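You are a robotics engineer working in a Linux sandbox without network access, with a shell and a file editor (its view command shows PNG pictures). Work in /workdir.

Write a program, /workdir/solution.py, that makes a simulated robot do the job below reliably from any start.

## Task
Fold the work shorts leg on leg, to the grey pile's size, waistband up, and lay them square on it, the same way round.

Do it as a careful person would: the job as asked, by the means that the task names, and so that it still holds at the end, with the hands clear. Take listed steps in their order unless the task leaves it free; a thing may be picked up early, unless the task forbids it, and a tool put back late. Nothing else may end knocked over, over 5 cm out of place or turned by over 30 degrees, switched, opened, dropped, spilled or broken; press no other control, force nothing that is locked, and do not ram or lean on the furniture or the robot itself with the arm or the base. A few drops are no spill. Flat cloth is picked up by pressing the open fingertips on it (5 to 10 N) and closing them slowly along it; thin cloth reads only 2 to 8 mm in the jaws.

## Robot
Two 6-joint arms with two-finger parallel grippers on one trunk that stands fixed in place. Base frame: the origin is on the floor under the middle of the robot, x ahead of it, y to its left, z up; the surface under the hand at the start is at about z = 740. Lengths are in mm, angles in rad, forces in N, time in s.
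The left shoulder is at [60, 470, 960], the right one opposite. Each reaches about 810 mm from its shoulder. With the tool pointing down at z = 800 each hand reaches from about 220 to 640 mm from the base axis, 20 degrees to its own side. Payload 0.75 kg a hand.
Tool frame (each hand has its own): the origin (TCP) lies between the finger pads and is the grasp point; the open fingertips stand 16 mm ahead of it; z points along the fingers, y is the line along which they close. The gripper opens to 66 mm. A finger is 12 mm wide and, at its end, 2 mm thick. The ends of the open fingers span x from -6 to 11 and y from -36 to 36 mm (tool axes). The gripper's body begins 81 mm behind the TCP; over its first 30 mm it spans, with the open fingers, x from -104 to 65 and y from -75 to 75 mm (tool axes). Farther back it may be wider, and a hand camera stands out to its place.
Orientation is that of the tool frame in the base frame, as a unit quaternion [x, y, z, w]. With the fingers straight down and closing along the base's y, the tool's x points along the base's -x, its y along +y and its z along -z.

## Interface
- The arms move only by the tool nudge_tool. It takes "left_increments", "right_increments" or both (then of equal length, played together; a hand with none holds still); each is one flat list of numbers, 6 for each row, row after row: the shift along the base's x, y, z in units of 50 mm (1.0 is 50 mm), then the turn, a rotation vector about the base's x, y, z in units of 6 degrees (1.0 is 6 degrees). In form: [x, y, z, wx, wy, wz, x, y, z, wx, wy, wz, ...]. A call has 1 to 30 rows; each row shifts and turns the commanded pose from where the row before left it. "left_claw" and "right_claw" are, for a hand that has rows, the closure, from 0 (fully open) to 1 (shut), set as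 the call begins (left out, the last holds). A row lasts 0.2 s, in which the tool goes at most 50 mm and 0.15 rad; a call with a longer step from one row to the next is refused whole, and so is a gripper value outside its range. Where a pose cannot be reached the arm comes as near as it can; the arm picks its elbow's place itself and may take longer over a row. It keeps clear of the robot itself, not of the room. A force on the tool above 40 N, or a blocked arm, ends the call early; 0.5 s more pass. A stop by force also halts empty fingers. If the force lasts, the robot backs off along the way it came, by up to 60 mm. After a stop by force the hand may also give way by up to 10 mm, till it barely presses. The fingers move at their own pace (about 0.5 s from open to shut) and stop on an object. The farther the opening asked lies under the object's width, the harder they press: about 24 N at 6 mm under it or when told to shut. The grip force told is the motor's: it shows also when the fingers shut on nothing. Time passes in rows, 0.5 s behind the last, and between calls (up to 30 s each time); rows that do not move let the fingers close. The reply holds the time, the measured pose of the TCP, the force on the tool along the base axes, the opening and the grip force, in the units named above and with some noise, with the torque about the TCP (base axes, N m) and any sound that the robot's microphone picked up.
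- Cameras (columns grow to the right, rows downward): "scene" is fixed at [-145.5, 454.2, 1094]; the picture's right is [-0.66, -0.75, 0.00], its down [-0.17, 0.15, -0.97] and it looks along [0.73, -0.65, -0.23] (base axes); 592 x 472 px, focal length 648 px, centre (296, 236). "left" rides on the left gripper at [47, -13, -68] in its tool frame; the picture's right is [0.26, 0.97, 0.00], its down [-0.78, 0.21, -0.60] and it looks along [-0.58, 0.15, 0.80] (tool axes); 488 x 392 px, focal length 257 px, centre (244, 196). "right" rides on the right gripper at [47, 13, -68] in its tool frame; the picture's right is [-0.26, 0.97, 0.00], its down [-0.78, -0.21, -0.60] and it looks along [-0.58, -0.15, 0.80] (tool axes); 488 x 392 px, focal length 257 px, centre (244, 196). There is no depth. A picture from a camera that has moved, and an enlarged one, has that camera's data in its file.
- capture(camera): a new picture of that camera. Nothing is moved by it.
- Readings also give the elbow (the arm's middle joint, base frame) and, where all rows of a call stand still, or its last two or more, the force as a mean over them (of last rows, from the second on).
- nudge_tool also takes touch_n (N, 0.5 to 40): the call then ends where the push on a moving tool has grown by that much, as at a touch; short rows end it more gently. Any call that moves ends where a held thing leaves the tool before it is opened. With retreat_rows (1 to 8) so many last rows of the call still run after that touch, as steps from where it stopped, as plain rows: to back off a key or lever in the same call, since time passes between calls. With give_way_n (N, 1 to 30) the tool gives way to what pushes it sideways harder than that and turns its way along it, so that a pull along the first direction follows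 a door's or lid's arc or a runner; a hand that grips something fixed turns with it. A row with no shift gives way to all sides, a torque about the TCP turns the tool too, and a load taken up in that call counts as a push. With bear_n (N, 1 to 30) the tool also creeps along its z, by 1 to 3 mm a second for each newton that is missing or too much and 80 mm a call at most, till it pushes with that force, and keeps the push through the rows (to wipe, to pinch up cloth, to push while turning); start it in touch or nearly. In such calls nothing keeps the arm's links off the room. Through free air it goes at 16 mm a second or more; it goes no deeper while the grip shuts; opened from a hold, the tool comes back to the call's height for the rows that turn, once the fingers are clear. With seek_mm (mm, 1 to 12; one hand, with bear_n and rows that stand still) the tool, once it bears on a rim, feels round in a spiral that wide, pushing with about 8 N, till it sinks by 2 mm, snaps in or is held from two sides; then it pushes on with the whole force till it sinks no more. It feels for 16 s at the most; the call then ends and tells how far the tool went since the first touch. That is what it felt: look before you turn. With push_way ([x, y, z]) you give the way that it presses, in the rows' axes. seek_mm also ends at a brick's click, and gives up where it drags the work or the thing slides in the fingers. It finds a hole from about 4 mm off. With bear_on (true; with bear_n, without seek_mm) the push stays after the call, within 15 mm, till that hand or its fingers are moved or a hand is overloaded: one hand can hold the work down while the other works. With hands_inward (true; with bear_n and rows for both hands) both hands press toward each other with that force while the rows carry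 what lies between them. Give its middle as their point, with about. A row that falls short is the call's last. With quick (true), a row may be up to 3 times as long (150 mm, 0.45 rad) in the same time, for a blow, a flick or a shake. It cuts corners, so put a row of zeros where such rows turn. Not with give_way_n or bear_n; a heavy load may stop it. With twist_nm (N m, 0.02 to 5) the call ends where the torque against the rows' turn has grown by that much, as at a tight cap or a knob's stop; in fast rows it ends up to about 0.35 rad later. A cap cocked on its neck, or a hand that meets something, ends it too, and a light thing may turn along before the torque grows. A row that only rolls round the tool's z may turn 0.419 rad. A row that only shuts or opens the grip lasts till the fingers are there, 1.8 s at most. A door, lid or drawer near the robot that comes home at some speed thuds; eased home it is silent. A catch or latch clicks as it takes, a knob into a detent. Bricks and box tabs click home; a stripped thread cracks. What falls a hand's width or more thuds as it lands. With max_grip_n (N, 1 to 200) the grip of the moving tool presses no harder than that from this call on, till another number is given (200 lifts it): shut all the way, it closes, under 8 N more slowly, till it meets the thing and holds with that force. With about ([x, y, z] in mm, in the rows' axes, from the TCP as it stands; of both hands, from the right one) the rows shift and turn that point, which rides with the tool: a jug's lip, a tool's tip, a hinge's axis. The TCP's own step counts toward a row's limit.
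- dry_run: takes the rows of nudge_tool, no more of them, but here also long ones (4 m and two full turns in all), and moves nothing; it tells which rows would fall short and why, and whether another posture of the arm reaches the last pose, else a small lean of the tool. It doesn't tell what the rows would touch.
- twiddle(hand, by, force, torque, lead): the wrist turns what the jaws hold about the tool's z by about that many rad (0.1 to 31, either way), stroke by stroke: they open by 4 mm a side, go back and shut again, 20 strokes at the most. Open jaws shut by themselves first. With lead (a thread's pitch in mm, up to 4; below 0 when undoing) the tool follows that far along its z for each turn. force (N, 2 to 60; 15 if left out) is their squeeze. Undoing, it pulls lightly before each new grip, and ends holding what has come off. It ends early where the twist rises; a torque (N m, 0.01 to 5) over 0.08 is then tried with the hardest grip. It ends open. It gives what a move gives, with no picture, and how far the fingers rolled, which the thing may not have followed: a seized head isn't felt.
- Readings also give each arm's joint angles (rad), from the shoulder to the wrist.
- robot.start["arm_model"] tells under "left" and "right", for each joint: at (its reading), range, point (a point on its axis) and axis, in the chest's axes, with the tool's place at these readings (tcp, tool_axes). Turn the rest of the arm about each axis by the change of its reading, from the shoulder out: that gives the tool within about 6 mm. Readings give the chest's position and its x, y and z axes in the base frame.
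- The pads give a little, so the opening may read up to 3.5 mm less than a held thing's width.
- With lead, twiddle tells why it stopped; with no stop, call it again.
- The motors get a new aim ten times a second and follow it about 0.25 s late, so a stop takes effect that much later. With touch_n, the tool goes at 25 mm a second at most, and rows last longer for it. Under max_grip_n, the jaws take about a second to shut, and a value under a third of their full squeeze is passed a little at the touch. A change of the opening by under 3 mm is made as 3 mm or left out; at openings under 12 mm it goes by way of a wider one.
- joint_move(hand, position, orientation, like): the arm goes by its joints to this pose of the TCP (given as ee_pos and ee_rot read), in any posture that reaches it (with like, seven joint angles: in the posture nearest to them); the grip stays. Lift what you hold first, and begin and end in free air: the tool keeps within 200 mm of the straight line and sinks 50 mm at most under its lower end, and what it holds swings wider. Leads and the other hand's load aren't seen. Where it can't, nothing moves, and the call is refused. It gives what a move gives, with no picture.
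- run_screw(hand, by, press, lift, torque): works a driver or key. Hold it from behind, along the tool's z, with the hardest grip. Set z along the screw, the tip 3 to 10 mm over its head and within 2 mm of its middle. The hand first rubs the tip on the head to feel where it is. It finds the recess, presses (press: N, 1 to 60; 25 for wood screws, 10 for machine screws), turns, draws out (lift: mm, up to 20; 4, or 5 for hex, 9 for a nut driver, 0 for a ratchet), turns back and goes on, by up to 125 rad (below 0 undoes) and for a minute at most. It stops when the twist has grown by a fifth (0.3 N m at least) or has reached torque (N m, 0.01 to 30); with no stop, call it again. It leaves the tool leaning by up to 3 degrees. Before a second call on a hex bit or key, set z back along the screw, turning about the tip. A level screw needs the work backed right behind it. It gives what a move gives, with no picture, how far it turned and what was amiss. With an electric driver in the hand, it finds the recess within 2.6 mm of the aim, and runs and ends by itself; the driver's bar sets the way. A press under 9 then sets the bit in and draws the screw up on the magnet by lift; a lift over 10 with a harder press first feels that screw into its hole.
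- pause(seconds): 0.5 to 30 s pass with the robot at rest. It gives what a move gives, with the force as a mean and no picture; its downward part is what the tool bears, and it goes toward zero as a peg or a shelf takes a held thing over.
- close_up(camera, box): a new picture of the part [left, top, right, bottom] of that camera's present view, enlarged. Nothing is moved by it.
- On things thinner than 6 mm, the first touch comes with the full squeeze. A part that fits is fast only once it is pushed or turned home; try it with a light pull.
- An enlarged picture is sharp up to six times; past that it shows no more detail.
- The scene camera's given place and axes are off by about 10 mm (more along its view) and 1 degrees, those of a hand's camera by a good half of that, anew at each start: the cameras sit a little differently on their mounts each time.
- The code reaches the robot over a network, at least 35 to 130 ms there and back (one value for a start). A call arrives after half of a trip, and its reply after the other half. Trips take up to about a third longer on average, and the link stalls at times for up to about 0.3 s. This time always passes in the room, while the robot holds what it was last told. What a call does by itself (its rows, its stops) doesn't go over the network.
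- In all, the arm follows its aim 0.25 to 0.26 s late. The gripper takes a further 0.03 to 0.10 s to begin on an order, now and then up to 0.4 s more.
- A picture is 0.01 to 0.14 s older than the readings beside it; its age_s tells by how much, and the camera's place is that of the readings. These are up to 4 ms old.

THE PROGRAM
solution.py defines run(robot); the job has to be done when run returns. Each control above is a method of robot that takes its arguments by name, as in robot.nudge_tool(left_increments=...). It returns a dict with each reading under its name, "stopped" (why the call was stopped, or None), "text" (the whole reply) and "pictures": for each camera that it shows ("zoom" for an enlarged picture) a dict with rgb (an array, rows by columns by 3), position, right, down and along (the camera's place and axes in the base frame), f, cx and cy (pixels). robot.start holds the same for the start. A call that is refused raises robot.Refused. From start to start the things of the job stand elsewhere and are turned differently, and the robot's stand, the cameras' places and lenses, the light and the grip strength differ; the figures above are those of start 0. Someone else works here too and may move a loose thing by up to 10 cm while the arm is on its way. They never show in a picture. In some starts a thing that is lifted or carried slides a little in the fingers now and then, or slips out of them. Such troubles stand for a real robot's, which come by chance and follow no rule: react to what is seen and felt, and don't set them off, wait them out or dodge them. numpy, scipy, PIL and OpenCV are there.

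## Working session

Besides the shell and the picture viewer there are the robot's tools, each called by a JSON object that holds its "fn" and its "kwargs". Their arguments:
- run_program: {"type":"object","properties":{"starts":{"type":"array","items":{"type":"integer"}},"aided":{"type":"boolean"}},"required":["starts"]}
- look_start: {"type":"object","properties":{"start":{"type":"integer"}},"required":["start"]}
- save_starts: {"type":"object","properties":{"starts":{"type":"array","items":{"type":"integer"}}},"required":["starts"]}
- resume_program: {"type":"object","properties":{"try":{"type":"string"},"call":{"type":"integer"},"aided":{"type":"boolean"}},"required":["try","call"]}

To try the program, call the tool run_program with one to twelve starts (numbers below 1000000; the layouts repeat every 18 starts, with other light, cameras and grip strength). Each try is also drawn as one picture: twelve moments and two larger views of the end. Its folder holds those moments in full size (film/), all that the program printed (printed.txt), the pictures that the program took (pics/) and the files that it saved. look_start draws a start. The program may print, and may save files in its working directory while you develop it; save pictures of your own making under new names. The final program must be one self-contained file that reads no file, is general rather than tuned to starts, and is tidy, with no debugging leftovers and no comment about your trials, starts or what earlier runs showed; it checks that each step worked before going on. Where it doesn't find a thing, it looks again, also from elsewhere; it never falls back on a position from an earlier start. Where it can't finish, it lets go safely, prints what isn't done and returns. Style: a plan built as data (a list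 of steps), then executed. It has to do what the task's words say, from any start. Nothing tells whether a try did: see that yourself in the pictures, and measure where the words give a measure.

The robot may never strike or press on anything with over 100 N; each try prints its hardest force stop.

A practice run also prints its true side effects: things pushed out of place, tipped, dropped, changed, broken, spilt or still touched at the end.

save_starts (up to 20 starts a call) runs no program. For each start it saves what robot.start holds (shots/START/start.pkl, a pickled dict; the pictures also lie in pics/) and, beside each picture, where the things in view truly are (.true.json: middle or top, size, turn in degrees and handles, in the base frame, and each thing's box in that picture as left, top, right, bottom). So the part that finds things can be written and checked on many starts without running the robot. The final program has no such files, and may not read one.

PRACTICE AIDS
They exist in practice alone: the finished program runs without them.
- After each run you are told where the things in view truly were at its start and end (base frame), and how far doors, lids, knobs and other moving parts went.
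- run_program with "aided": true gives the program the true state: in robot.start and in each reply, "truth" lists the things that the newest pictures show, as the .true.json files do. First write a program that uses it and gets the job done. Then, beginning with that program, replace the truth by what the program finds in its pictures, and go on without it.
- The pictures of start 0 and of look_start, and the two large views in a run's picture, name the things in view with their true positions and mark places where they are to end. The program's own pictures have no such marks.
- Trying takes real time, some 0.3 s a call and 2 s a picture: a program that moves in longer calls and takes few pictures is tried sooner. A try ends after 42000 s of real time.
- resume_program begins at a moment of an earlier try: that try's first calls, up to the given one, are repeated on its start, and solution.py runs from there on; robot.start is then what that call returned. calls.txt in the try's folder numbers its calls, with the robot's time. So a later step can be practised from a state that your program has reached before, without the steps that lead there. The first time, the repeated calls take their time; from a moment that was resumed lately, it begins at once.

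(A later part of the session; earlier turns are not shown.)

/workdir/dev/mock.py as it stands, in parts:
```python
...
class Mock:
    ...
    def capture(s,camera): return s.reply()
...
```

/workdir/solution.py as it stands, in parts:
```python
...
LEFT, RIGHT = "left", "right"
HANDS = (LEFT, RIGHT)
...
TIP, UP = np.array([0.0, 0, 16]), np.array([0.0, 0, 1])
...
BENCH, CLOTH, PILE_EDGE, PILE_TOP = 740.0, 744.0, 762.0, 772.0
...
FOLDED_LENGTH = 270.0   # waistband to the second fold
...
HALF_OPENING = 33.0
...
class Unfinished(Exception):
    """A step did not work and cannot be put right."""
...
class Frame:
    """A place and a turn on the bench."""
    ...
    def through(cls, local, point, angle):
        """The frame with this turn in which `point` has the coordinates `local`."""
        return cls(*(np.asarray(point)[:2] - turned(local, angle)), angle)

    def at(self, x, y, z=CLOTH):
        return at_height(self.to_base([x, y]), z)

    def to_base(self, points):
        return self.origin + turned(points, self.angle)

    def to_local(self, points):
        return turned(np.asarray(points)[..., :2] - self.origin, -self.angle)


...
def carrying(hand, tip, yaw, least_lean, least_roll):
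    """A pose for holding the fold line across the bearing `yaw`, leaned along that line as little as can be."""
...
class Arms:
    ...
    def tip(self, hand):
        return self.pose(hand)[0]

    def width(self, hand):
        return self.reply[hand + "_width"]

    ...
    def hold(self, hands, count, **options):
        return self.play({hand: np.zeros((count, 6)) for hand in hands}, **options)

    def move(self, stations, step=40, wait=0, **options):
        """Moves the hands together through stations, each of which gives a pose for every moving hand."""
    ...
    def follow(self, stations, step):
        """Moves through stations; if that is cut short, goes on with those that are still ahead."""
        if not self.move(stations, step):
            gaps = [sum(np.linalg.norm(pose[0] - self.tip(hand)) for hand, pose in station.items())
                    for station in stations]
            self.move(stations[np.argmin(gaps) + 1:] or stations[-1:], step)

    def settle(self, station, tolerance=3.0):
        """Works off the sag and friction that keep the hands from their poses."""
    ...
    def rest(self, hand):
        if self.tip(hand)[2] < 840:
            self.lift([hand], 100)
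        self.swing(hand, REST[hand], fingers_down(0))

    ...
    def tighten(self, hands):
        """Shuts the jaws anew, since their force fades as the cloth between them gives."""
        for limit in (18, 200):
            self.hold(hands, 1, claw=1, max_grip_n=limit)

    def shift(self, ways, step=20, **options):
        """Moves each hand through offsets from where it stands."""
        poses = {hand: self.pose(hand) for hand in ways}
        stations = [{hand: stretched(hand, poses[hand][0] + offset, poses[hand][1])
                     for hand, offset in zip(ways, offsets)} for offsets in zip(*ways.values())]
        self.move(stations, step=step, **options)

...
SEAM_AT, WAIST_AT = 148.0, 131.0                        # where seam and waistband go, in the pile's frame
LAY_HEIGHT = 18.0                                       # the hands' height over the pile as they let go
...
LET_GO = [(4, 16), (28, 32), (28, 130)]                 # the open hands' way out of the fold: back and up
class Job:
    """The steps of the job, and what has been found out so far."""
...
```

{"fn": "resume_program", "kwargs": {"try": "073_start328", "call": 151, "aided": true}}

```text
start 328: the program ran to its end; ended at 270 s after 19 calls; force stops 0; side effects: shorts pile was pushed out of place; picture: runs/083_start328/film.png
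truly, at the start (base frame, mm): work shorts middle [473.0, 50.0, 743.0], its own corners (two of the hem, then the upper outer ends) [[235.0, -267.0, 746.0], [235.0, 367.0, 746.0], [715.0, 248.0, 747.0], [714.0, -145.0, 750.0]], the middle of its top edge [715.0, 50.0, 743.0], 100% lying open; scrap tray middle [330.0, -370.0, 756.0], turned -90.0 degrees; folded shorts middle [501.0, 531.0, 764.0], turned -90.0 degrees; folded shorts middle [495.0, 536.0, 748.0], turned -92.0 degrees; worn gear middle [355.0, -510.0, 782.0], turned -90.0 degrees
truly, at the end (base frame, mm): work shorts middle [406.0, 216.0, 783.0], its own corners (two of the hem, then the upper outer ends) [[393.0, 29.0, 774.0], [446.0, 41.0, 782.0], [533.0, 122.0, 772.0], [538.0, 129.0, 805.0]], the middle of its top edge [587.0, 312.0, 778.0], 31% lying open; folded shorts middle [412.0, 188.0, 764.0], turned -106.0 degrees; worn gear middle [355.0, -510.0, 782.0], turned -90.0 degrees; scrap tray middle [330.0, -370.0, 756.0], turned -90.0 degrees; ratchet cover middle [355.0, -523.0, 780.0], turned -90.0 degrees; worn pawl middle [355.0, -542.0, 778.0], turned -90.0 degrees; new gear middle [550.0, -480.0, 765.0], turned -70.0 degrees; new pawl middle [519.0, -569.0, 761.0], turned -55.0 degrees
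hang x [103, 204] y [-167, 126] waist [[155, -59], [204, -61]] neck [197, 126] hem [[103, -167], [139, -152]] top 1067.0
hands [([160.0, 78.0], 1039), ([159.0, -106.0], 1040)]
073_start328 held x [-127, 138] y [-158, 166] waist [[135, -30], [138, -17]] neck [135, 166] hem [[26, -158], [73, -132]] top 824.0
free x [-143, 137] y [-158, 167] waist [[135, -30], [137, -22]] neck [134, 167] hem [[26, -158], [73, -132]] top 810.0
```

{"fn": "resume_program", "kwargs": {"try": "073_start269", "call": 175, "aided": true}}

```text
start 269: the program ran to its end; ended at 322 s after 21 calls; force stops 0; side effects: shorts pile was pushed out of place; picture: runs/084_start269/film.png
truly, at the start (base frame, mm): work shorts middle [473.0, 50.0, 743.0], its own corners (two of the hem, then the upper outer ends) [[235.0, -267.0, 746.0], [235.0, 367.0, 746.0], [715.0, 248.0, 747.0], [714.0, -145.0, 750.0]], the middle of its top edge [715.0, 50.0, 743.0], 100% lying open; scrap tray middle [330.0, -370.0, 756.0], turned -90.0 degrees; folded shorts middle [422.0, 536.0, 764.0], turned -89.0 degrees; folded shorts middle [416.0, 541.0, 748.0], turned -91.0 degrees
truly, at the end (base frame, mm): work shorts middle [378.0, 173.0, 784.0], its own corners (two of the hem, then the upper outer ends) [[399.0, -1.0, 775.0], [457.0, 25.0, 784.0], [533.0, 108.0, 772.0], [539.0, 114.0, 801.0]], the middle of its top edge [542.0, 300.0, 774.0], 31% lying open; folded shorts middle [401.0, 153.0, 764.0], turned -92.0 degrees; folded shorts middle [398.0, 160.0, 748.0], turned -93.0 degrees; worn gear middle [355.0, -510.0, 782.0], turned -90.0 degrees; ratchet cover middle [355.0, -523.0, 780.0], turned -90.0 degrees; scrap tray middle [330.0, -370.0, 756.0], turned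 -90.0 degrees; worn pawl middle [355.0, -542.0, 778.0], turned -90.0 degrees; new gear middle [550.0, -480.0, 765.0], turned -70.0 degrees; new pawl middle [519.0, -569.0, 761.0], turned -55.0 degrees
hang x [96, 204] y [-171, 116] waist [[143, -70], [204, -73]] neck [181, 116] hem [[96, -171], [116, -152]] top 1071.0
hands [([157.0, 73.0], 1039), ([153.0, -109.0], 1039)]
073_start269 held x [-117, 143] y [-154, 152] waist [[132, -40], [143, -32]] neck [143, 152] hem [[2, -154], [59, -124]] top 829.0
free x [-151, 138] y [-154, 152] waist [[132, -40], [138, -34]] neck [135, 152] hem [[2, -154], [59, -126]] top 824.0
```

{"fn": "resume_program", "kwargs": {"try": "082_start338", "call": 158, "aided": true}}

```text
start 338: the program ran to its end; ended at 278 s after 19 calls; force stops 0; side effects: shorts pile was pushed out of place; picture: runs/085_start338/film.png
truly, at the start (base frame, mm): work shorts middle [473.0, -50.0, 743.0], its own corners (two of the hem, then the upper outer ends) [[235.0, -367.0, 746.0], [235.0, 267.0, 746.0], [715.0, 148.0, 747.0], [714.0, -245.0, 750.0]], the middle of its top edge [715.0, -50.0, 743.0], 100% lying open; scrap tray middle [330.0, -470.0, 756.0], turned -90.0 degrees; folded shorts middle [398.0, 431.0, 764.0], turned -86.0 degrees; folded shorts middle [392.0, 436.0, 748.0], turned -88.0 degrees
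truly, at the end (base frame, mm): work shorts middle [385.0, 184.0, 784.0], its own corners (two of the hem, then the upper outer ends) [[450.0, 30.0, 774.0], [481.0, 32.0, 785.0], [525.0, 114.0, 774.0], [540.0, 120.0, 790.0]], the middle of its top edge [540.0, 311.0, 775.0], 30% lying open; folded shorts middle [399.0, 151.0, 764.0], turned -90.0 degrees; scrap tray middle [330.0, -470.0, 756.0], turned -90.0 degrees; worn gear middle [355.0, -610.0, 782.0], turned -90.0 degrees; ratchet cover middle [355.0, -623.0, 780.0], turned -90.0 degrees; worn pawl middle [355.0, -642.0, 778.0], turned -90.0 degrees; new gear middle [550.0, -580.0, 765.0], turned -70.0 degrees
hang x [100, 191] y [-160, 128] waist [[153, -60], [191, -67]] neck [172, 128] hem [[124, -160], [154, -159]] top 1072.0
hands [([156.0, 75.0], 1041), ([151.0, -115.0], 1040)]
082_start338 held x [-120, 142] y [-121, 160] waist [[126, -37], [140, -30]] neck [142, 160] hem [[50, -121], [82, -118]] top 820.0
free x [-122, 141] y [-124, 160] waist [[126, -37], [141, -31]] neck [141, 160] hem [[51, -121], [82, -119]] top 816.0
```

{"fn": "resume_program", "kwargs": {"try": "082_start346", "call": 164, "aided": true}}

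```text
start 346: the program ran to its end; ended at 287 s after 21 calls; force stops 0; side effects: shorts pile was pushed out of place; picture: runs/086_start346/film.png
truly, at the start (base frame, mm): work shorts middle [473.0, 50.0, 743.0], its own corners (two of the hem, then the upper outer ends) [[235.0, -267.0, 746.0], [235.0, 367.0, 746.0], [715.0, 248.0, 747.0], [714.0, -145.0, 750.0]], the middle of its top edge [715.0, 50.0, 743.0], 100% lying open; scrap tray middle [330.0, -370.0, 756.0], turned -90.0 degrees; folded shorts middle [501.0, 531.0, 764.0], turned -90.0 degrees; folded shorts middle [495.0, 536.0, 748.0], turned -92.0 degrees
truly, at the end (base frame, mm): work shorts middle [398.0, 221.0, 783.0], its own corners (two of the hem, then the upper outer ends) [[379.0, 44.0, 774.0], [412.0, 48.0, 782.0], [529.0, 124.0, 773.0], [525.0, 116.0, 798.0]], the middle of its top edge [589.0, 297.0, 792.0], 31% lying open; folded shorts middle [414.0, 189.0, 764.0], turned -108.0 degrees; folded shorts middle [410.0, 197.0, 748.0], turned -108.0 degrees; worn gear middle [355.0, -510.0, 782.0], turned -90.0 degrees; scrap tray middle [330.0, -370.0, 756.0], turned -90.0 degrees; ratchet cover middle [355.0, -523.0, 780.0], turned -90.0 degrees; worn pawl middle [355.0, -542.0, 778.0], turned -90.0 degrees; new gear middle [550.0, -480.0, 765.0], turned -70.0 degrees; new pawl middle [519.0, -569.0, 761.0], turned -55.0 degrees
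hang x [102, 221] y [-160, 129] waist [[168, -43], [214, -63]] neck [221, 129] hem [[108, -160], [138, -152]] top 1068.0
hands [([157.0, 77.0], 1038), ([157.0, -112.0], 1043)]
082_start346 held x [-133, 135] y [-149, 166] waist [[134, -23], [135, -28]] neck [133, 166] hem [[12, -149], [42, -135]] top 821.0
free x [-147, 134] y [-149, 157] waist [[129, -26], [128, -35]] neck [133, 157] hem [[12, -149], [42, -135]] top 820.0
```

```bash
cd /workdir && ls runs | tail -6 && cat > tmp/tops.py <<'E'
import sys,cv2,numpy as np
ims=[]
for d in sys.argv[1:]:
    im=cv2.imread(d+'/top.png')
    if im is None: continue
    cv2.putText(im,d.split('/')[-1],(5,20),0,0.6,(0,255,255),2); ims.append(im)
n=4
while len(ims)%n: ims.append(ims[0]*0)
cv2.imwrite('/workdir/tmp/m1.png',np.vstack([np.hstack(ims[i:i+n]) for i in range(0,len(ims),n)]))
E
python3 tmp/tops.py runs/08[3-6]_*
```

```text
082_start341
082_start346
083_start328
084_start269
085_start338
086_start346
```

View /workdir/tmp/m1.png

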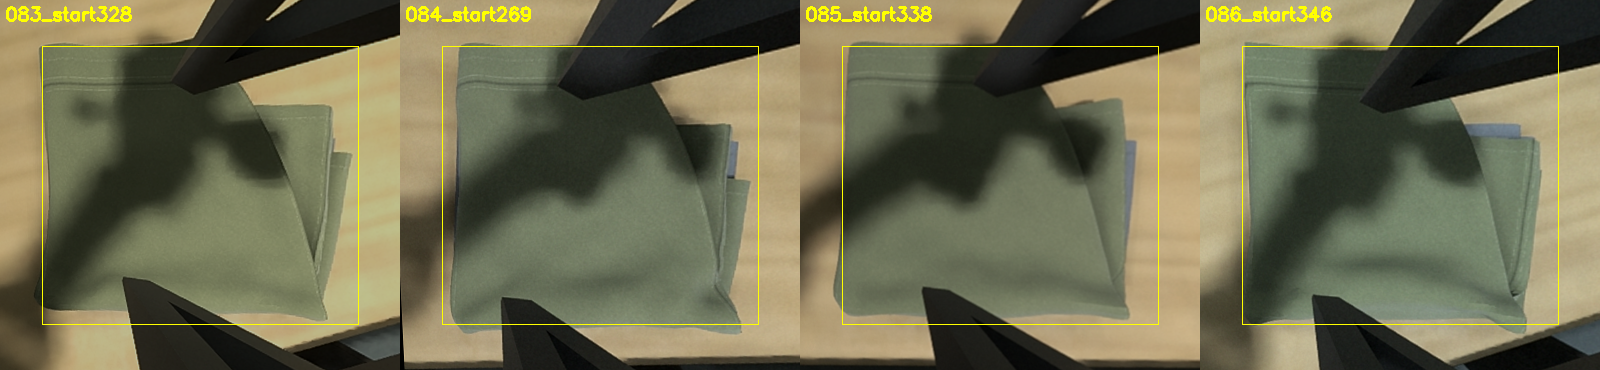

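```bash
cd /workdir; cat dev/hooks.py
```

```text
# ======== development hooks (not part of the final program)
import json, pickle, traceback
np.set_printoptions(precision=1, suppress=True, linewidth=200)
def log(*a):
    with open('log.txt','a') as f: print(*a,file=f)
Frame.__repr__=lambda s:'(%.0f,%.0f,%.1f)'%(*s.origin,s.angle)
LAYOUT={0:(378.1,176.9),1:(335.6,108.5),2:(335.4,109.5),3:(318.1,154.3),4:(423.7,249.8),5:(311.9,165.7),6:(387.7,316.0),7:(332.1,120.1),8:(330.4,123.2),9:(335.5,109.3),10:(326.3,134.6),11:(367.8,198.1),12:(328.8,127.9),13:(328.6,128.8),14:(327.8,129.8),15:(323.9,140.3),16:(273.6,91.3),17:(434.5,233.2)}
ZS={1:1007.5,2:1044.9,9:1016.3,12:1046.6,13:992.1,14:1009.7}
VARIANTS={}; STOP=None; RESUME=None; CUR={}
def level(A,h,r):
    y=A.pose(h)[1].apply([0,1,0]); ax=np.cross(y,[0,0,1])
    return 'roll=%.1f M=%.2f'%(np.degrees(y[2]),np.dot(r[h+'_moment'],ax))
class Spy:
    def __init__(s,r): s.r=r; s.start=r.start; s.Refused=r.Refused; s.n=0; s.truth={}
    def call(s,name,**a):
        s.n+=1; r=getattr(s.r,name)(**a)
        for t in r.get('truth') or []: s.truth[t['name']+('L' if t['name']=='folded shorts' and t['centre'][2]<755 else '')]=t
        if name=='capture':
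            with open('caps.jsonl','a') as f: f.write(json.dumps({'n':s.n,'cam':a['camera'],'step':CUR.get('step'),'errors':CUR['job'].arms.errors,**{k:v for k,v in {**CUR['job'].arms.reply,**r}.items() if k not in('pictures','text')}},default=lambda o:np.array(o).tolist())+'\n')
        if name in('nudge_tool','joint_move'):
            A=CUR['job'].arms; old=A.reply; A.reply=r; hs=[h for h in HANDS if h+'_increments' in a or a.get('hand')==h]
            tag=','.join('%s=%s'%(k,v) for k,v in a.items() if k in('bear_n','max_grip_n',hs[0]+'_claw'))
            log('#%d t=%.0f %s %s'%(s.n,r['time'],name[0],tag),*['%s %s F=%s w=%s g=%s'%(h[0],A.tip(h),np.array(r[h+'_wrist_force']).round(),r[h+'_width'],r[h+'_gripper_force']) for h in hs],*([level(A,h,r) for h in hs] if 'bear_n' in a or CUR.get('lv') else []),r['stopped'] or '',*['SHORT '+l[:200] for l in r['text'].split('\n') if 'out of reach' in l]); A.reply=old
        return r
    def __getattr__(s,name): return lambda **a:s.call(name,**a)
def tell(tag=''):
    T=CUR['spy'].truth; t=T.get('work shorts')
    if t and tag!='low': log('   TRUTH',tag,np.array(t['own_corners']).astype(int).tolist(),'neck',t['neck'],'top',t['top_z'],'open',t['lies_open'],'piles',[(*T[k]['centre'][:2],T[k]['yaw']+90) for k in('folded shorts','folded shortsL') if k in T])
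    if t and 'folded shorts' in T and tag in('END','the shorts') and CUR['step'] not in('lay_leg_on_leg',):
        F=Frame(*T['folded shorts']['centre'][:2],T['folded shorts']['yaw']+90); f=lambda p:np.rint(F.to_local(np.array(p))).astype(int).tolist()
        log('   INPILE',tag,'corners',f(t['corners']),'own',f(t['own_corners']),'neck',f(t['neck']),'top',t['top_z'])
def spy_on(cls,name,show):
    f=getattr(cls,name)
    def g(*a,**k):
        r=f(*a,**k); show(r,*a,**k); return r
    setattr(cls,name,g)
spy_on(Arms,'locate',lambda r,s,h,sh,g,**k:(log('   LOCATED',sh.colour,r[0],'guess',g),tell()))
spy_on(Shape,'fit',lambda r,s,p,*a:CUR.get('step')!='survey' and log('   fit',s.colour,len(p),r[0],round(r[1],2)))
spy_on(Arms,'settle',lambda r,s,st,*a:log('   settled',*['%s want %s err %s %s'%(h[0],p[0],s.tip(h)-p[0],np.degrees((s.pose(h)[1]*p[1].inv()).as_rotvec())) for h,p in st.items()]))
spy_on(Job,'find_waistband',lambda r,s:(log('   NECK',r),tell()))
def held(r,s,*a):
    s.arms.robot.capture(camera='scene'); tell(a[1])
    if CUR['step']=='lay_on_pile': s.arms.snap(LEFT)
    if CUR['step']=='lay_leg_on_leg': probe(s,'hang')
def probe(job,tag):
    A=job.arms; A.snap(LEFT); t=CUR['spy'].truth.get('work shorts'); l,r=A.tip(LEFT),A.tip(RIGHT); a=bearing(l-r)
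    f=lambda p,o:[int(x) for x in (*turned((np.array(p)-o)[:2],-a),p[2]-o[2])]
    if t: log('   PROBE %-8s'%tag,'waist',*[f(p,l) for p in t['own_corners'][2:]],'neck',f(t['neck'],l),'hem',*[f(p,r) for p in t['own_corners'][:2]],'span',int(np.linalg.norm(l-r)),'w',A.width(LEFT),A.width(RIGHT))
def halved(r,s):
    t=CUR['spy'].truth.get('work shorts')
    if t: log('   HALVED',s.shorts,np.rint(s.shorts.to_local(np.array(t['own_corners']))).astype(int).tolist(),'neck',s.shorts.to_local(t['neck']).round(),'top',t['top_z'])
spy_on(Job,'lay_leg_on_leg',halved); spy_on(Job,'make_room',halved)
spy_on(Job,'check_hold',held)
spy_on(Job,'parking_place',lambda r,s:log('   PLACE',r,round(level_distance(r.at(215,-243),SHOULDER[RIGHT]))))
spy_on(Job,'pinch_fold_line',lambda r,s:log('   GRIPS',s.grips,s.skews))
spy_on(Arms,'lower',lambda r,s,st,*a,**k:log('   lowered',r))
spy_on(Arms,'unpinch',lambda r,s,*a:log('   UNPINCH'))
spy_on(Arms,'pick_up',lambda r,s,*a:log('   PICKED',[s.width(h) for h in a[0]]))
_ep=edge_place
def edge_place(*a):
    r=_ep(*a); log('   EDGE',a[2:],r); return r
_ed=Arms.edges
def _edges(s,h,sh): CUR['edges']=_ed(s,h,sh); return CUR['edges']
Arms.edges=_edges
def seen(r,s,h,sh,f):
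    p,n=CUR['edges']; c=np.linalg.norm(p-s.tip(h)[:2],axis=1)<250
    log('   SIGHT',CUR['step'],r,c.sum(),*([round(sh.match(f,p[c],n[c],g)[1].mean(),2) for g in (22,12)] if c.any() else []))
spy_on(Arms,'still_there',seen)
_lo=Arms.locate
def _locate(s,*a,**k): CUR['loc']=_lo(s,*a,**k); return CUR['loc']
Arms.locate=_locate
spy_on(Job,'inspect_stack',lambda r,s:log('   SEAT',s.seat,'extent',np.percentile(s.pile.to_local(CUR['loc'][1][0]),[1,99],axis=0).round().tolist(),'overhang',np.percentile((abs(s.pile.to_local(CUR['loc'][1][0]))-PILE_HALF_SIZE).max(1),97).round()))
spy_on(Job,'lay_on_pile',lambda r,s:(s.arms.robot.capture(camera='scene'),tell('END')))
spy_on(Job,'push',lambda r,s,fr,of:log('   PUSH',fr[0],fr[-1],of.round()))
spy_on(Job,'survey',lambda r,s:log('   CAL',s.shorts,s.arms.errors,s.arms.tints))
spy_on(Job,'find_pile',lambda r,s:log('   BERTH',s.pile,s.berth))
def run(robot):
    spy=Spy(robot); job=Job(spy); CUR.update(spy=spy,job=job); first=0
    p=robot.start['left_ee_pos']; k=min(LAYOUT,key=lambda i:abs(np.array(LAYOUT[i])-p[:2]).sum()+abs(ZS.get(i,p[2])-p[2]))
    if RESUME:
        import base64; first,k,st,(job.arms.errors,job.arms.tints)=pickle.loads(base64.b64decode(RESUME))
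        job.__dict__.update({a:Frame(*b[1:]) if isinstance(b,tuple) and b[0]=='F' else b for a,b in st.items()})
        if first>11: job.top=FOLDED_SHORTS
        job.skews=job.skews or {}; job.grips=job.grips or {}
    globals().update(VARIANTS.get(k,{})); log('START',k,VARIANTS.get(k))
    for i,(name,step) in list(enumerate(PLAN))[first:]:
        CUR['step']=step.__name__; log('STEP',i,step.__name__,'after call',spy.n)
        pickle.dump((i,k,{a:('F',*b.origin,b.angle) if isinstance(b,Frame) else b for a,b in job.__dict__.items() if a not in('arms','top')},(job.arms.errors,job.arms.tints)),open('state%d.pkl'%i,'wb'))
        try: getattr(job,step.__name__)()
        except (Unfinished,robot.Refused) as e: log('FAIL',e); print('FAIL',name,e); break
        except Exception: log('CRASH',traceback.format_exc()); print('CRASH',name); break
        if step.__name__==STOP:
            if STOP=='lay_on_pile':
                A=job.arms; A.robot.capture(camera='scene')
                for pts in ([(139,-160),(-139,-160),(0,-190),(60,-160),(139,0),(-139,0)],[(139,160),(-139,160),(0,190),(139,0),(-139,0),(139,-40)]): A.aim(LEFT,job.pile.to_base(pts)); A.snap(LEFT)
                tell('END')
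            return
    CUR['step']='withdraw'; job.withdraw(); spy.capture(camera='scene'); tell('END'); log('HOME',job.home,job.pile)
```

```bash
cd /workdir && cat > tmp/multi.txt <<'E'
def multi(job,robot,paths):
    arms=job.arms; drop=FOLDED_LENGTH-HALF_OPENING; self=job
    def look():
        T={}
        for t in robot.capture(camera='scene').get('truth') or []: T[t['name'],t['centre'][2]<755]=t
        return T
    def station(frame,x,z,aside=0,rolls=(0,0),leans=(0,24),tilt=0,twist=0):
        for short in range(0,60,4):
            poses={h:carrying(h,frame.at(x-twist*(h==LEFT),SEAM_AT+self.grips[h]-aside-short,z-tilt*(h==RIGHT)),frame.angle+self.skews[h]+twist*0.3,lean,roll) for h,lean,roll in zip(HANDS,leans,rolls)}
            if poses[RIGHT] and poses[LEFT]: shorts.append(short); return poses
        raise Unfinished('reach')
    def laying(height,ahead,aside,rolls,tilt=0,twist=0): return station(job.pile,WAIST_AT-drop+height+ahead,PILE_TOP+LAY_HEIGHT+height,aside,rolls,tilt=tilt,twist=twist)
    shorts=[]
    p=look().get(('folded shorts',False)); P=Frame(*p['centre'][:2],p['yaw']+90) if p else job.pile
    rel=Frame(*P.to_local(job.pile.origin),job.pile.angle-P.angle)
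    here=Frame.through((0,SEAM_AT+self.grips[LEFT]),arms.tip(LEFT),self.fold.angle)
    arms.move([station(here,0,z,leans=(18,30)) for z in (900,PILE_TOP+drop+45)],step=25)
    for k,(name,path) in enumerate(paths):
        shorts=[]
        if k:
            arms.move([laying(60,0,4,(14,17)),laying(150,0,25,(6,28)),laying(262,-10,33,(0,34))],step=25)
        arms.tighten(HANDS); hanging=laying(*path[0]); arms.move([hanging],step=20); arms.settle(hanging,5)
        if not k:
            strain=self.grips[LEFT]-self.grips[RIGHT]-np.linalg.norm(arms.tip(LEFT)-arms.tip(RIGHT)); self.grips[RIGHT]+=np.clip(1.5*(strain-2),0,10)
        arms.hold(HANDS,5)
        def pts():
            nonlocal P
            T=look(); p=T.get(('folded shorts',False))
            if p:
                P=Frame(*p['centre'][:2],p['yaw']+90); job.pile=Frame(*P.to_base(rel.origin),P.angle+rel.angle)
            t=T['work shorts',False]; q=np.array(t['corners']+t['own_corners']+[t['neck']]); return np.c_[P.to_local(q),q[:,2]-772]
        h=pts()
        *way,laid=[laying(*w) for w in path[1:]]
        arms.follow(way,step=14); arms.move([laid],step=10); arms.settle(laid,5)
        e=pts(); f=lambda a:'(%4.0f%5.0f)'%tuple(a[:2])
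        line='%-4s hang hem %s%s neck %s | hem %s%s neck %s wx %3.0f %3.0f y %4.0f %3.0f sh %d'%(name,f(h[4]),f(h[5]),f(h[8]),f(e[4]),f(e[5]),f(e[8]),e[6,0],e[7,0],e[:,1].min(),e[:,1].max(),max(shorts))
        with open('multi.txt','a') as o: print(line,file=o)
        with open('multi.jsonl','a') as o: print(repr((name,h.round().tolist(),e.round().tolist(),[P.to_local(arms.tip(x)).round().tolist() for x in HANDS],[arms.width(x) for x in HANDS])),file=o)
    arms.hold(HANDS,2,claw=0.7)
    arms.shift({hand:[up*UP-back*job.pile.ahead for back,up in LET_GO] for hand in HANDS},step=14)
    arms.hold(HANDS,1,claw=0); arms.rest(RIGHT)
END=[(80,0,4,(12,17)),(25,0,0,(16,17)),(0,0,0,(18,18))]
PATHS=dict(
 old=[(249,8,33,(0,34)),(221,20,33,(1,34)),(152,42,37,(6,28)),(136,4,16,(8,23))]+END,
 A2=[(249,10,33,(0,34)),(221,22,33,(1,34)),(152,45,37,(6,28)),(122,62,37,(8,26)),(110,6,16,(9,22))]+END,
 B=[(249,10,33,(0,34)),(221,30,33,(1,34)),(160,90,37,(6,32)),(120,110,37,(8,30)),(108,60,24,(9,26)),(100,10,10,(10,20))]+END,
 oldT=[(261,-4,33,(0,34),20),(233,8,33,(1,34),20),(167,27,37,(6,28),20),(146,-6,16,(8,23),12),(80,0,4,(12,17),4)]+END[1:],
 A2T=[(261,-2,33,(0,34),20),(233,10,33,(1,34),20),(167,30,37,(6,28),20),(137,47,37,(8,26),18),(118,-2,16,(9,22),10),(80,0,4,(12,17),4)]+END[1:],
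 C=[(249,10,33,(0,34)),(221,35,33,(1,34)),(150,100,37,(4,34)),(130,110,37,(6,34)),(135,4,16,(8,23))]+END,
 D=[(249,10,33,(0,34)),(221,30,33,(1,34)),(160,75,37,(6,32)),(125,85,37,(8,30)),(118,5,30,(9,24)),(80,0,14,(12,17)),(25,0,2,(16,17)),(0,0,0,(18,18))],
 R=[(249,10,33,(10,46)),(221,22,33,(10,46)),(152,45,37,(16,46)),(122,62,37,(16,46)),(110,6,16,(12,30))]+END,
)
ORDER=list(PATHS)+['old']
def lay_on_pile(self): multi(self,self.arms.robot,[(n,PATHS[n]) for n in ORDER])
Job.lay_on_pile=lay_on_pile
E
python3 tmp/lay.py "$(cat tmp/multi.txt tmp/after.txt)"; python3 -c "import ast;ast.parse(open('solution.py').read())"
```

```text
(no output)
```

{"fn": "resume_program", "kwargs": {"try": "082_start346", "call": 164, "aided": true}}

```text
start 346: the program ran to its end; ended at 439 s after 122 calls; force stops 0; side effects: shorts pile was pushed out of place; picture: runs/087_start346/film.png
truly, at the start (base frame, mm): work shorts middle [473.0, 50.0, 743.0], its own corners (two of the hem, then the upper outer ends) [[235.0, -267.0, 746.0], [235.0, 367.0, 746.0], [715.0, 248.0, 747.0], [714.0, -145.0, 750.0]], the middle of its top edge [715.0, 50.0, 743.0], 100% lying open; scrap tray middle [330.0, -370.0, 756.0], turned -90.0 degrees; folded shorts middle [501.0, 531.0, 764.0], turned -90.0 degrees; folded shorts middle [495.0, 536.0, 748.0], turned -92.0 degrees
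truly, at the end (base frame, mm): work shorts middle [412.0, 226.0, 783.0], its own corners (two of the hem, then the upper outer ends) [[415.0, 49.0, 783.0], [458.0, 57.0, 782.0], [538.0, 130.0, 770.0], [540.0, 129.0, 794.0]], the middle of its top edge [593.0, 316.0, 780.0], 30% lying open; folded shorts middle [412.0, 191.0, 764.0], turned -108.0 degrees; worn gear middle [355.0, -510.0, 782.0], turned -90.0 degrees; ratchet cover middle [355.0, -523.0, 780.0], turned -90.0 degrees; scrap tray middle [330.0, -370.0, 756.0], turned -90.0 degrees; worn pawl middle [355.0, -542.0, 778.0], turned -90.0 degrees; new gear middle [550.0, -480.0, 765.0], turned -70.0 degrees; new pawl middle [519.0, -569.0, 761.0], turned -55.0 degrees
082_start346 held x [-117, 140] y [-134, 176] waist [[136, -19], [140, -18]] neck [131, 176] hem [[45, -134], [83, -112]] top 819.0
free x [-143, 138] y [-133, 176] waist [[136, -18], [138, -18]] neck [131, 176] hem [[44, -133], [83, -112]] top 817.0
```

```bash
cd /workdir && cat $(ls -d runs/* | tail -1)/multi.txt
```

```text
old  hang hem ( 103 -157)( 133 -149) neck ( 224  130) | hem (  14 -141)(  60 -123) neck ( 132  177) wx 142 143 y -141 177 sh 0
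A2   hang hem ( 134 -157)( 161 -146) neck ( 221  133) | hem (  33 -141)(  70 -120) neck ( 132  179) wx 141 144 y -141 179 sh 0
B    hang hem ( 135 -155)( 164 -143) neck ( 217  136) | hem (  51 -136)(  77 -118) neck ( 135  172) wx 137 146 y -136 172 sh 0
oldT hang hem ( 131 -146)( 167 -129) neck ( 224  149) | hem (  38 -141)(  78 -116) neck ( 134  175) wx 141 146 y -141 175 sh 0
A2T  hang hem ( 146 -145)( 172 -126) neck ( 220  152) | hem (  46 -136)(  76 -116) neck ( 133  178) wx 142 146 y -136 178 sh 0
C    hang hem ( 138 -160)( 173 -146) neck ( 224  130) | hem (  55 -131)(  82 -114) neck ( 133  174) wx 137 141 y -131 174 sh 0
D    hang hem ( 143 -159)( 170 -145) neck ( 224  130) | hem (  51 -135)(  84 -115) neck ( 133  174) wx 136 141 y -135 174 sh 0
R    hang hem ( 146 -162)( 181 -149) neck ( 228  127) | hem (  51 -136)(  81 -119) neck ( 134  172) wx 137 141 y -136 172 sh 0
old  hang hem ( 149 -157)( 180 -141) neck ( 226  135) | hem (  47 -135)(  85 -113) neck ( 134  175) wx 139 143 y -135 175 sh 0
```

```bash
cd /workdir && nproc && uptime && ls runs/087_start346/pics | head -50 | tr '\n' ' '; tail -1 runs/087_start346/multi.jsonl
```

```text
2
 19:54:29 up  8:16,  0 users,  load average: 0.00, 0.00, 0.00
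198_scene.json 198_scene.png 199_scene.json 199_scene.png 206_scene.json 206_scene.png 211_scene.json 211_scene.png 218_scene.json 218_scene.png 223_scene.json 223_scene.png 230_scene.json 230_scene.png 236_scene.json 236_scene.png 243_scene.json 243_scene.png 247_scene.json 247_scene.png 254_scene.json 254_scene.png 258_scene.json 258_scene.png 265_scene.json 265_scene.png 272_scene.json 272_scene.png 280_scene.json 280_scene.png 285_scene.json 285_scene.png 293_scene.json 293_scene.png 299_scene.json 299_scene.png 307_scene.json 307_scene.png 311_scene.json 311_scene.png 312_scene.json 312_scene.png 317_scene.json 317_scene.png 319_left.json 319_left.png ('old', [[172.0, -152.0, 68.0], [226.0, 135.0, 51.0], [116.0, 110.0, 130.0], [132.0, -154.0, 219.0], [149.0, -157.0, 86.0], [180.0, -141.0, 66.0], [176.0, -39.0, 19.0], [217.0, -55.0, 38.0], [226.0, 135.0, 51.0]], [[81.0, -126.0, 5.0], [134.0, 175.0, 9.0], [-115.0, 149.0, 23.0], [-109.0, -125.0, 19.0], [47.0, -135.0, 11.0], [85.0, -113.0, 10.0], [139.0, -20.0, -2.0], [143.0, -19.0, 22.0], [134.0, 175.0, 9.0]], [[-100.0, 116.0], [-94.0, -73.0]], [7.0, 7.0])
```

```bash
cd /workdir && cp dev/sol_073.py solution.py && python3 -c "
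import cv2,numpy as np
d='runs/087_start346/pics/'
cv2.imwrite('tmp/m1.png',np.hstack([cv2.imread(d+n+'_scene.png') for n in ('206','211','317')]))"
```

```text
(no output)
```

View /workdir/tmp/m1.png

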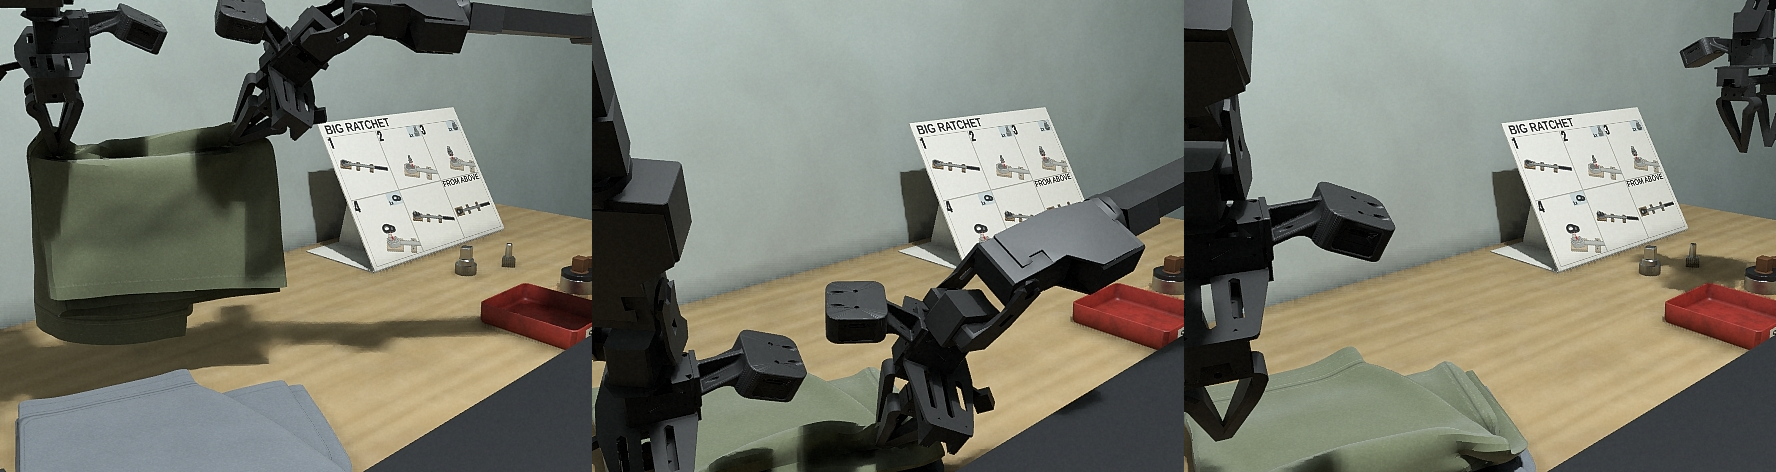

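```bash
cd /workdir && cat > tmp/ctr.py <<'E'
import re,ast,glob,sys,numpy as np
from scipy.stats import norm
D=[]
for d in sorted(sum([glob.glob('runs/%s_*'%a) for a in sys.argv[1:]],[])):
    L=open(d+'/log.txt').read(); m=re.findall(r'INPILE END corners (\[.*\]) own (\[.*\]) neck (\[.*\]) top (\S+)',L)
    if not m: continue
    c,o,n=[np.array(ast.literal_eval(x),float) for x in m[-1][:3]]
    back=c[np.argsort(c[:,0])[:2]]; back=back[np.argsort(back[:,1])]
    hem=o[:2][np.argsort(o[:2,1])]
    row=np.array([back[0],back[1],hem[0],hem[1],n,o[2:][o[2:,0].argmax()]]); D.append(row)
    print(d[-3:],*['(%4.0f%5.0f)'%tuple(p) for p in row],m[-1][3])
D=np.array(D); print('    foldR foldL hem0 hem1 neck waist'); print('mu ',*['(%4.0f%5.0f)'%tuple(p) for p in D.mean(0)]); print('sd ',*['(%4.0f%5.0f)'%tuple(p) for p in D.std(0)])
rng=np.random.default_rng(0); Y=D[:,:5,1]; S=rng.multivariate_normal(Y.mean(0),np.cov(Y.T),20000)
R=[]
for s in range(-16,5,2):
  for th in np.arange(-4,2.1,.5):
    for de in np.arange(-5,1.1,.5):
        y=S+s+np.radians(th)*np.array([-30,-30,155,180,237])+np.radians(de)*np.array([0,0,190,190,-250])
        lo=y[:,[0,2,3]].min(1); hi=y[:,[1,4]].max(1)
        R.append((((abs(lo+153.5)<20)&(abs(hi-153.5)<20)&(abs(hi-lo-317)<25)).mean(),s,th,de))
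R.sort(reverse=True); print(*R[:8],sep='\n'); print([r for r in R if r[1:]==(0,0,0)])
for de in (0,-1,-2,-3): print(next(r for r in R if r[3]==de), next(r for r in R if r[3]==de and r[2]==0))
E
python3 tmp/ctr.py 082; python3 tmp/ctr.py 072 056 | tail -42
```

```text
330 (-143 -105) (-128  164) (  51 -141) (  86 -112) ( 130  168) ( 130  -27) 807.0
331 (-131 -103) (-127  155) (  62 -139) (  99 -100) ( 141  155) ( 143  -31) 805.0
332 (-135 -107) (-122  159) (  55 -130) (  61 -129) ( 143  163) ( 143  -34) 815.0
333 (-136 -105) (-120  164) (  54 -138) (  73 -123) ( 141  152) ( 141  -22) 808.0
334 (-115 -127) (-134  155) (  60 -139) (  82 -105) ( 142  161) ( 144  -32) 807.0
335 (-135 -135) (-124  152) (  35 -158) (  62 -135) ( 138  138) ( 133  -55) 818.0
336 (  69 -659) (-134 -487) (  69 -659) ( 243 -565) ( 150 -113) ( 321 -198) 781.0
337 (-122 -121) (-131  152) (  74 -136) (  85 -116) ( 136  156) ( 138  -38) 803.0
338 (-129 -110) (-122  160) (  67 -112) (  87 -111) ( 139  170) ( 144  -24) 814.0
339 (-131 -119) (-132  146) (  65 -144) ( 102 -100) ( 133  149) ( 139  -16) 806.0
341 (-136 -120) (-128  154) (  55 -151) (  89 -122) ( 140  155) ( 139  -40) 804.0
346 (-112 -127) (-141  147) (  48 -131) (  71 -116) ( 132  183) ( 147  -13) 818.0
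    foldR foldL hem0 hem1 neck waist
mu  (-113 -162) (-129  102) (  58 -182) (  95 -153) ( 139  136) ( 155  -44)
sd  (  56  150) (   6  178) (  10  144) (  46  125) (   5   76) (  50   48)
(np.float64(0.09555), 2, np.float64(1.0), np.float64(0.0))
(np.float64(0.09545), 2, np.float64(-0.5), np.float64(-0.5))
(np.float64(0.0954), 4, np.float64(0.5), np.float64(0.0))
(np.float64(0.0954), 2, np.float64(0.0), np.float64(-0.5))
(np.float64(0.0954), -8, np.float64(1.0), np.float64(-0.5))
(np.float64(0.0954), -10, np.float64(1.5), np.float64(-0.5))
(np.float64(0.0953), 4, np.float64(1.0), np.float64(0.0))
(np.float64(0.0953), -12, np.float64(2.0), np.float64(-0.5))
[(np.float64(0.0943), 0, np.float64(0.0), np.float64(0.0))]
(np.float64(0.09555), 2, np.float64(1.0), np.float64(0.0)) (np.float64(0.0951), 4, np.float64(0.0), np.float64(0.0))
(np.float64(0.0952), -8, np.float64(1.0), np.float64(-1.0)) (np.float64(0.0945), -6, np.float64(0.0), np.float64(-1.0))
(np.float64(0.08855), -16, np.float64(0.5), np.float64(-2.0)) (np.float64(0.088), -14, np.float64(0.0), np.float64(-2.0))
(np.float64(0.07755), -16, np.float64(0.0), np.float64(-3.0)) (np.float64(0.07755), -16, np.float64(0.0), np.float64(-3.0))
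216 (-134 -123) (-135  164) (  25 -151) ( 102  -99) ( 129  161) ( 144   -2) 810.0
217 (-135 -130) (-129  153) (  34 -159) (  89 -119) ( 136  133) ( 130  -37) 811.0
219 (-138 -114) (-128  144) (  55 -154) (  70 -132) ( 141  144) ( 143  -15) 805.0
220 (-127 -139) (-127  153) (  12 -171) (  61 -134) ( 139  152) ( 141  -41) 818.0
221 (-128 -140) (-141  143) (  34 -163) (  87 -112) ( 117  167) ( 135  -23) 807.0
222 (-147 -133) (-127  143) (  19 -160) (  71 -136) ( 143  133) ( 130  -62) 813.0
223 (-126 -124) (-125  158) (  45 -155) (  91 -131) ( 129  156) ( 128  -33) 814.0
224 (-140 -113) (-119  155) (  15 -156) (  67 -142) ( 134  139) ( 127  -54) 810.0
228 (-145 -127) (-137  149) (   7 -166) (  93 -114) ( 132  157) ( 142  -21) 812.0
229 (-132 -120) (-124  162) (  23 -150) ( 101 -109) ( 133  159) ( 132  -27) 817.0
232 (-130 -125) (-123  168) (  27 -153) (  64 -131) ( 141  160) ( 150  -25) 809.0
233 (-116 -130) (-134  157) (  54 -150) (  91 -125) ( 128  175) ( 140  -18) 813.0
246 (-125 -125) (-122  149) (  27 -154) (  92 -131) ( 128  152) ( 134  -26) 821.0
247 (-119 -119) (-109  158) (  87 -140) ( 117  -94) ( 133  157) ( 141   -5) 812.0
248 (-146 -110) (-121  162) (  41 -155) (  63 -138) ( 142  143) ( 136  -33) 805.0
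249 (-117 -134) (-115  153) (  55 -160) (  94 -117) ( 144  155) ( 149  -40) 805.0
250 (-126 -129) (-117  165) (  30 -149) (  69 -127) ( 143  136) ( 129  -60) 820.0
251 (-131 -135) (-102  157) (  23 -166) (  96 -150) ( 140  154) ( 143  -43) 821.0
252 (-128 -121) (-118  155) (  40 -149) (  77 -127) ( 144  132) ( 136  -61) 813.0
254 (-113 -131) (-114  155) (  56 -157) ( 107 -120) ( 142  145) ( 145  -45) 810.0
257 (-132 -121) (-125  149) (  64 -162) (  80 -135) ( 131  159) ( 140   -8) 808.0
258 (-131 -137) (-124  148) (  41 -162) (  77 -148) ( 127  139) ( 120  -55) 817.0
292 (-128 -121) (-120  152) (  72 -143) (  96 -116) ( 147  148) ( 142  -40) 808.0
310 (-127 -120) (-124  149) (  70 -146) ( 109 -105) ( 143  151) ( 147  -28) 806.0
    foldR foldL hem0 hem1 neck waist
mu  (-130 -126) (-123  154) (  40 -155) (  86 -125) ( 136  150) ( 138  -33)
sd  (   9    8) (   9    7) (  20    7) (  16   14) (   7   11) (   8   17)
(np.float64(0.9748), 2, np.float64(-2.0), np.float64(1.0))
(np.float64(0.97475), 0, np.float64(-1.5), np.float64(1.0))
(np.float64(0.9731), 2, np.float64(-1.5), np.float64(1.0))
(np.float64(0.97275), 2, np.float64(-1.5), np.float64(0.5))
(np.float64(0.97255), 0, np.float64(-2.0), np.float64(1.0))
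(np.float64(0.9722), 0, np.float64(-1.0), np.float64(0.5))
(np.float64(0.9714), 0, np.float64(-1.0), np.float64(1.0))
(np.float64(0.97125), 2, np.float64(-2.5), np.float64(1.0))
[(np.float64(0.9582), 0, np.float64(0.0), np.float64(0.0))]
(np.float64(0.965), 2, np.float64(-1.0), np.float64(0.0)) (np.float64(0.9593), -2, np.float64(0.0), np.float64(0.0))
(np.float64(0.92565), 2, np.float64(-1.0), np.float64(-1.0)) (np.float64(0.92135), 0, np.float64(0.0), np.float64(-1.0))
(np.float64(0.8452), 4, np.float64(-1.5), np.float64(-2.0)) (np.float64(0.8303), 0, np.float64(0.0), np.float64(-2.0))
(np.float64(0.70995), 4, np.float64(-1.5), np.float64(-3.0)) (np.float64(0.6808), 0, np.float64(0.0), np.float64(-3.0))
```

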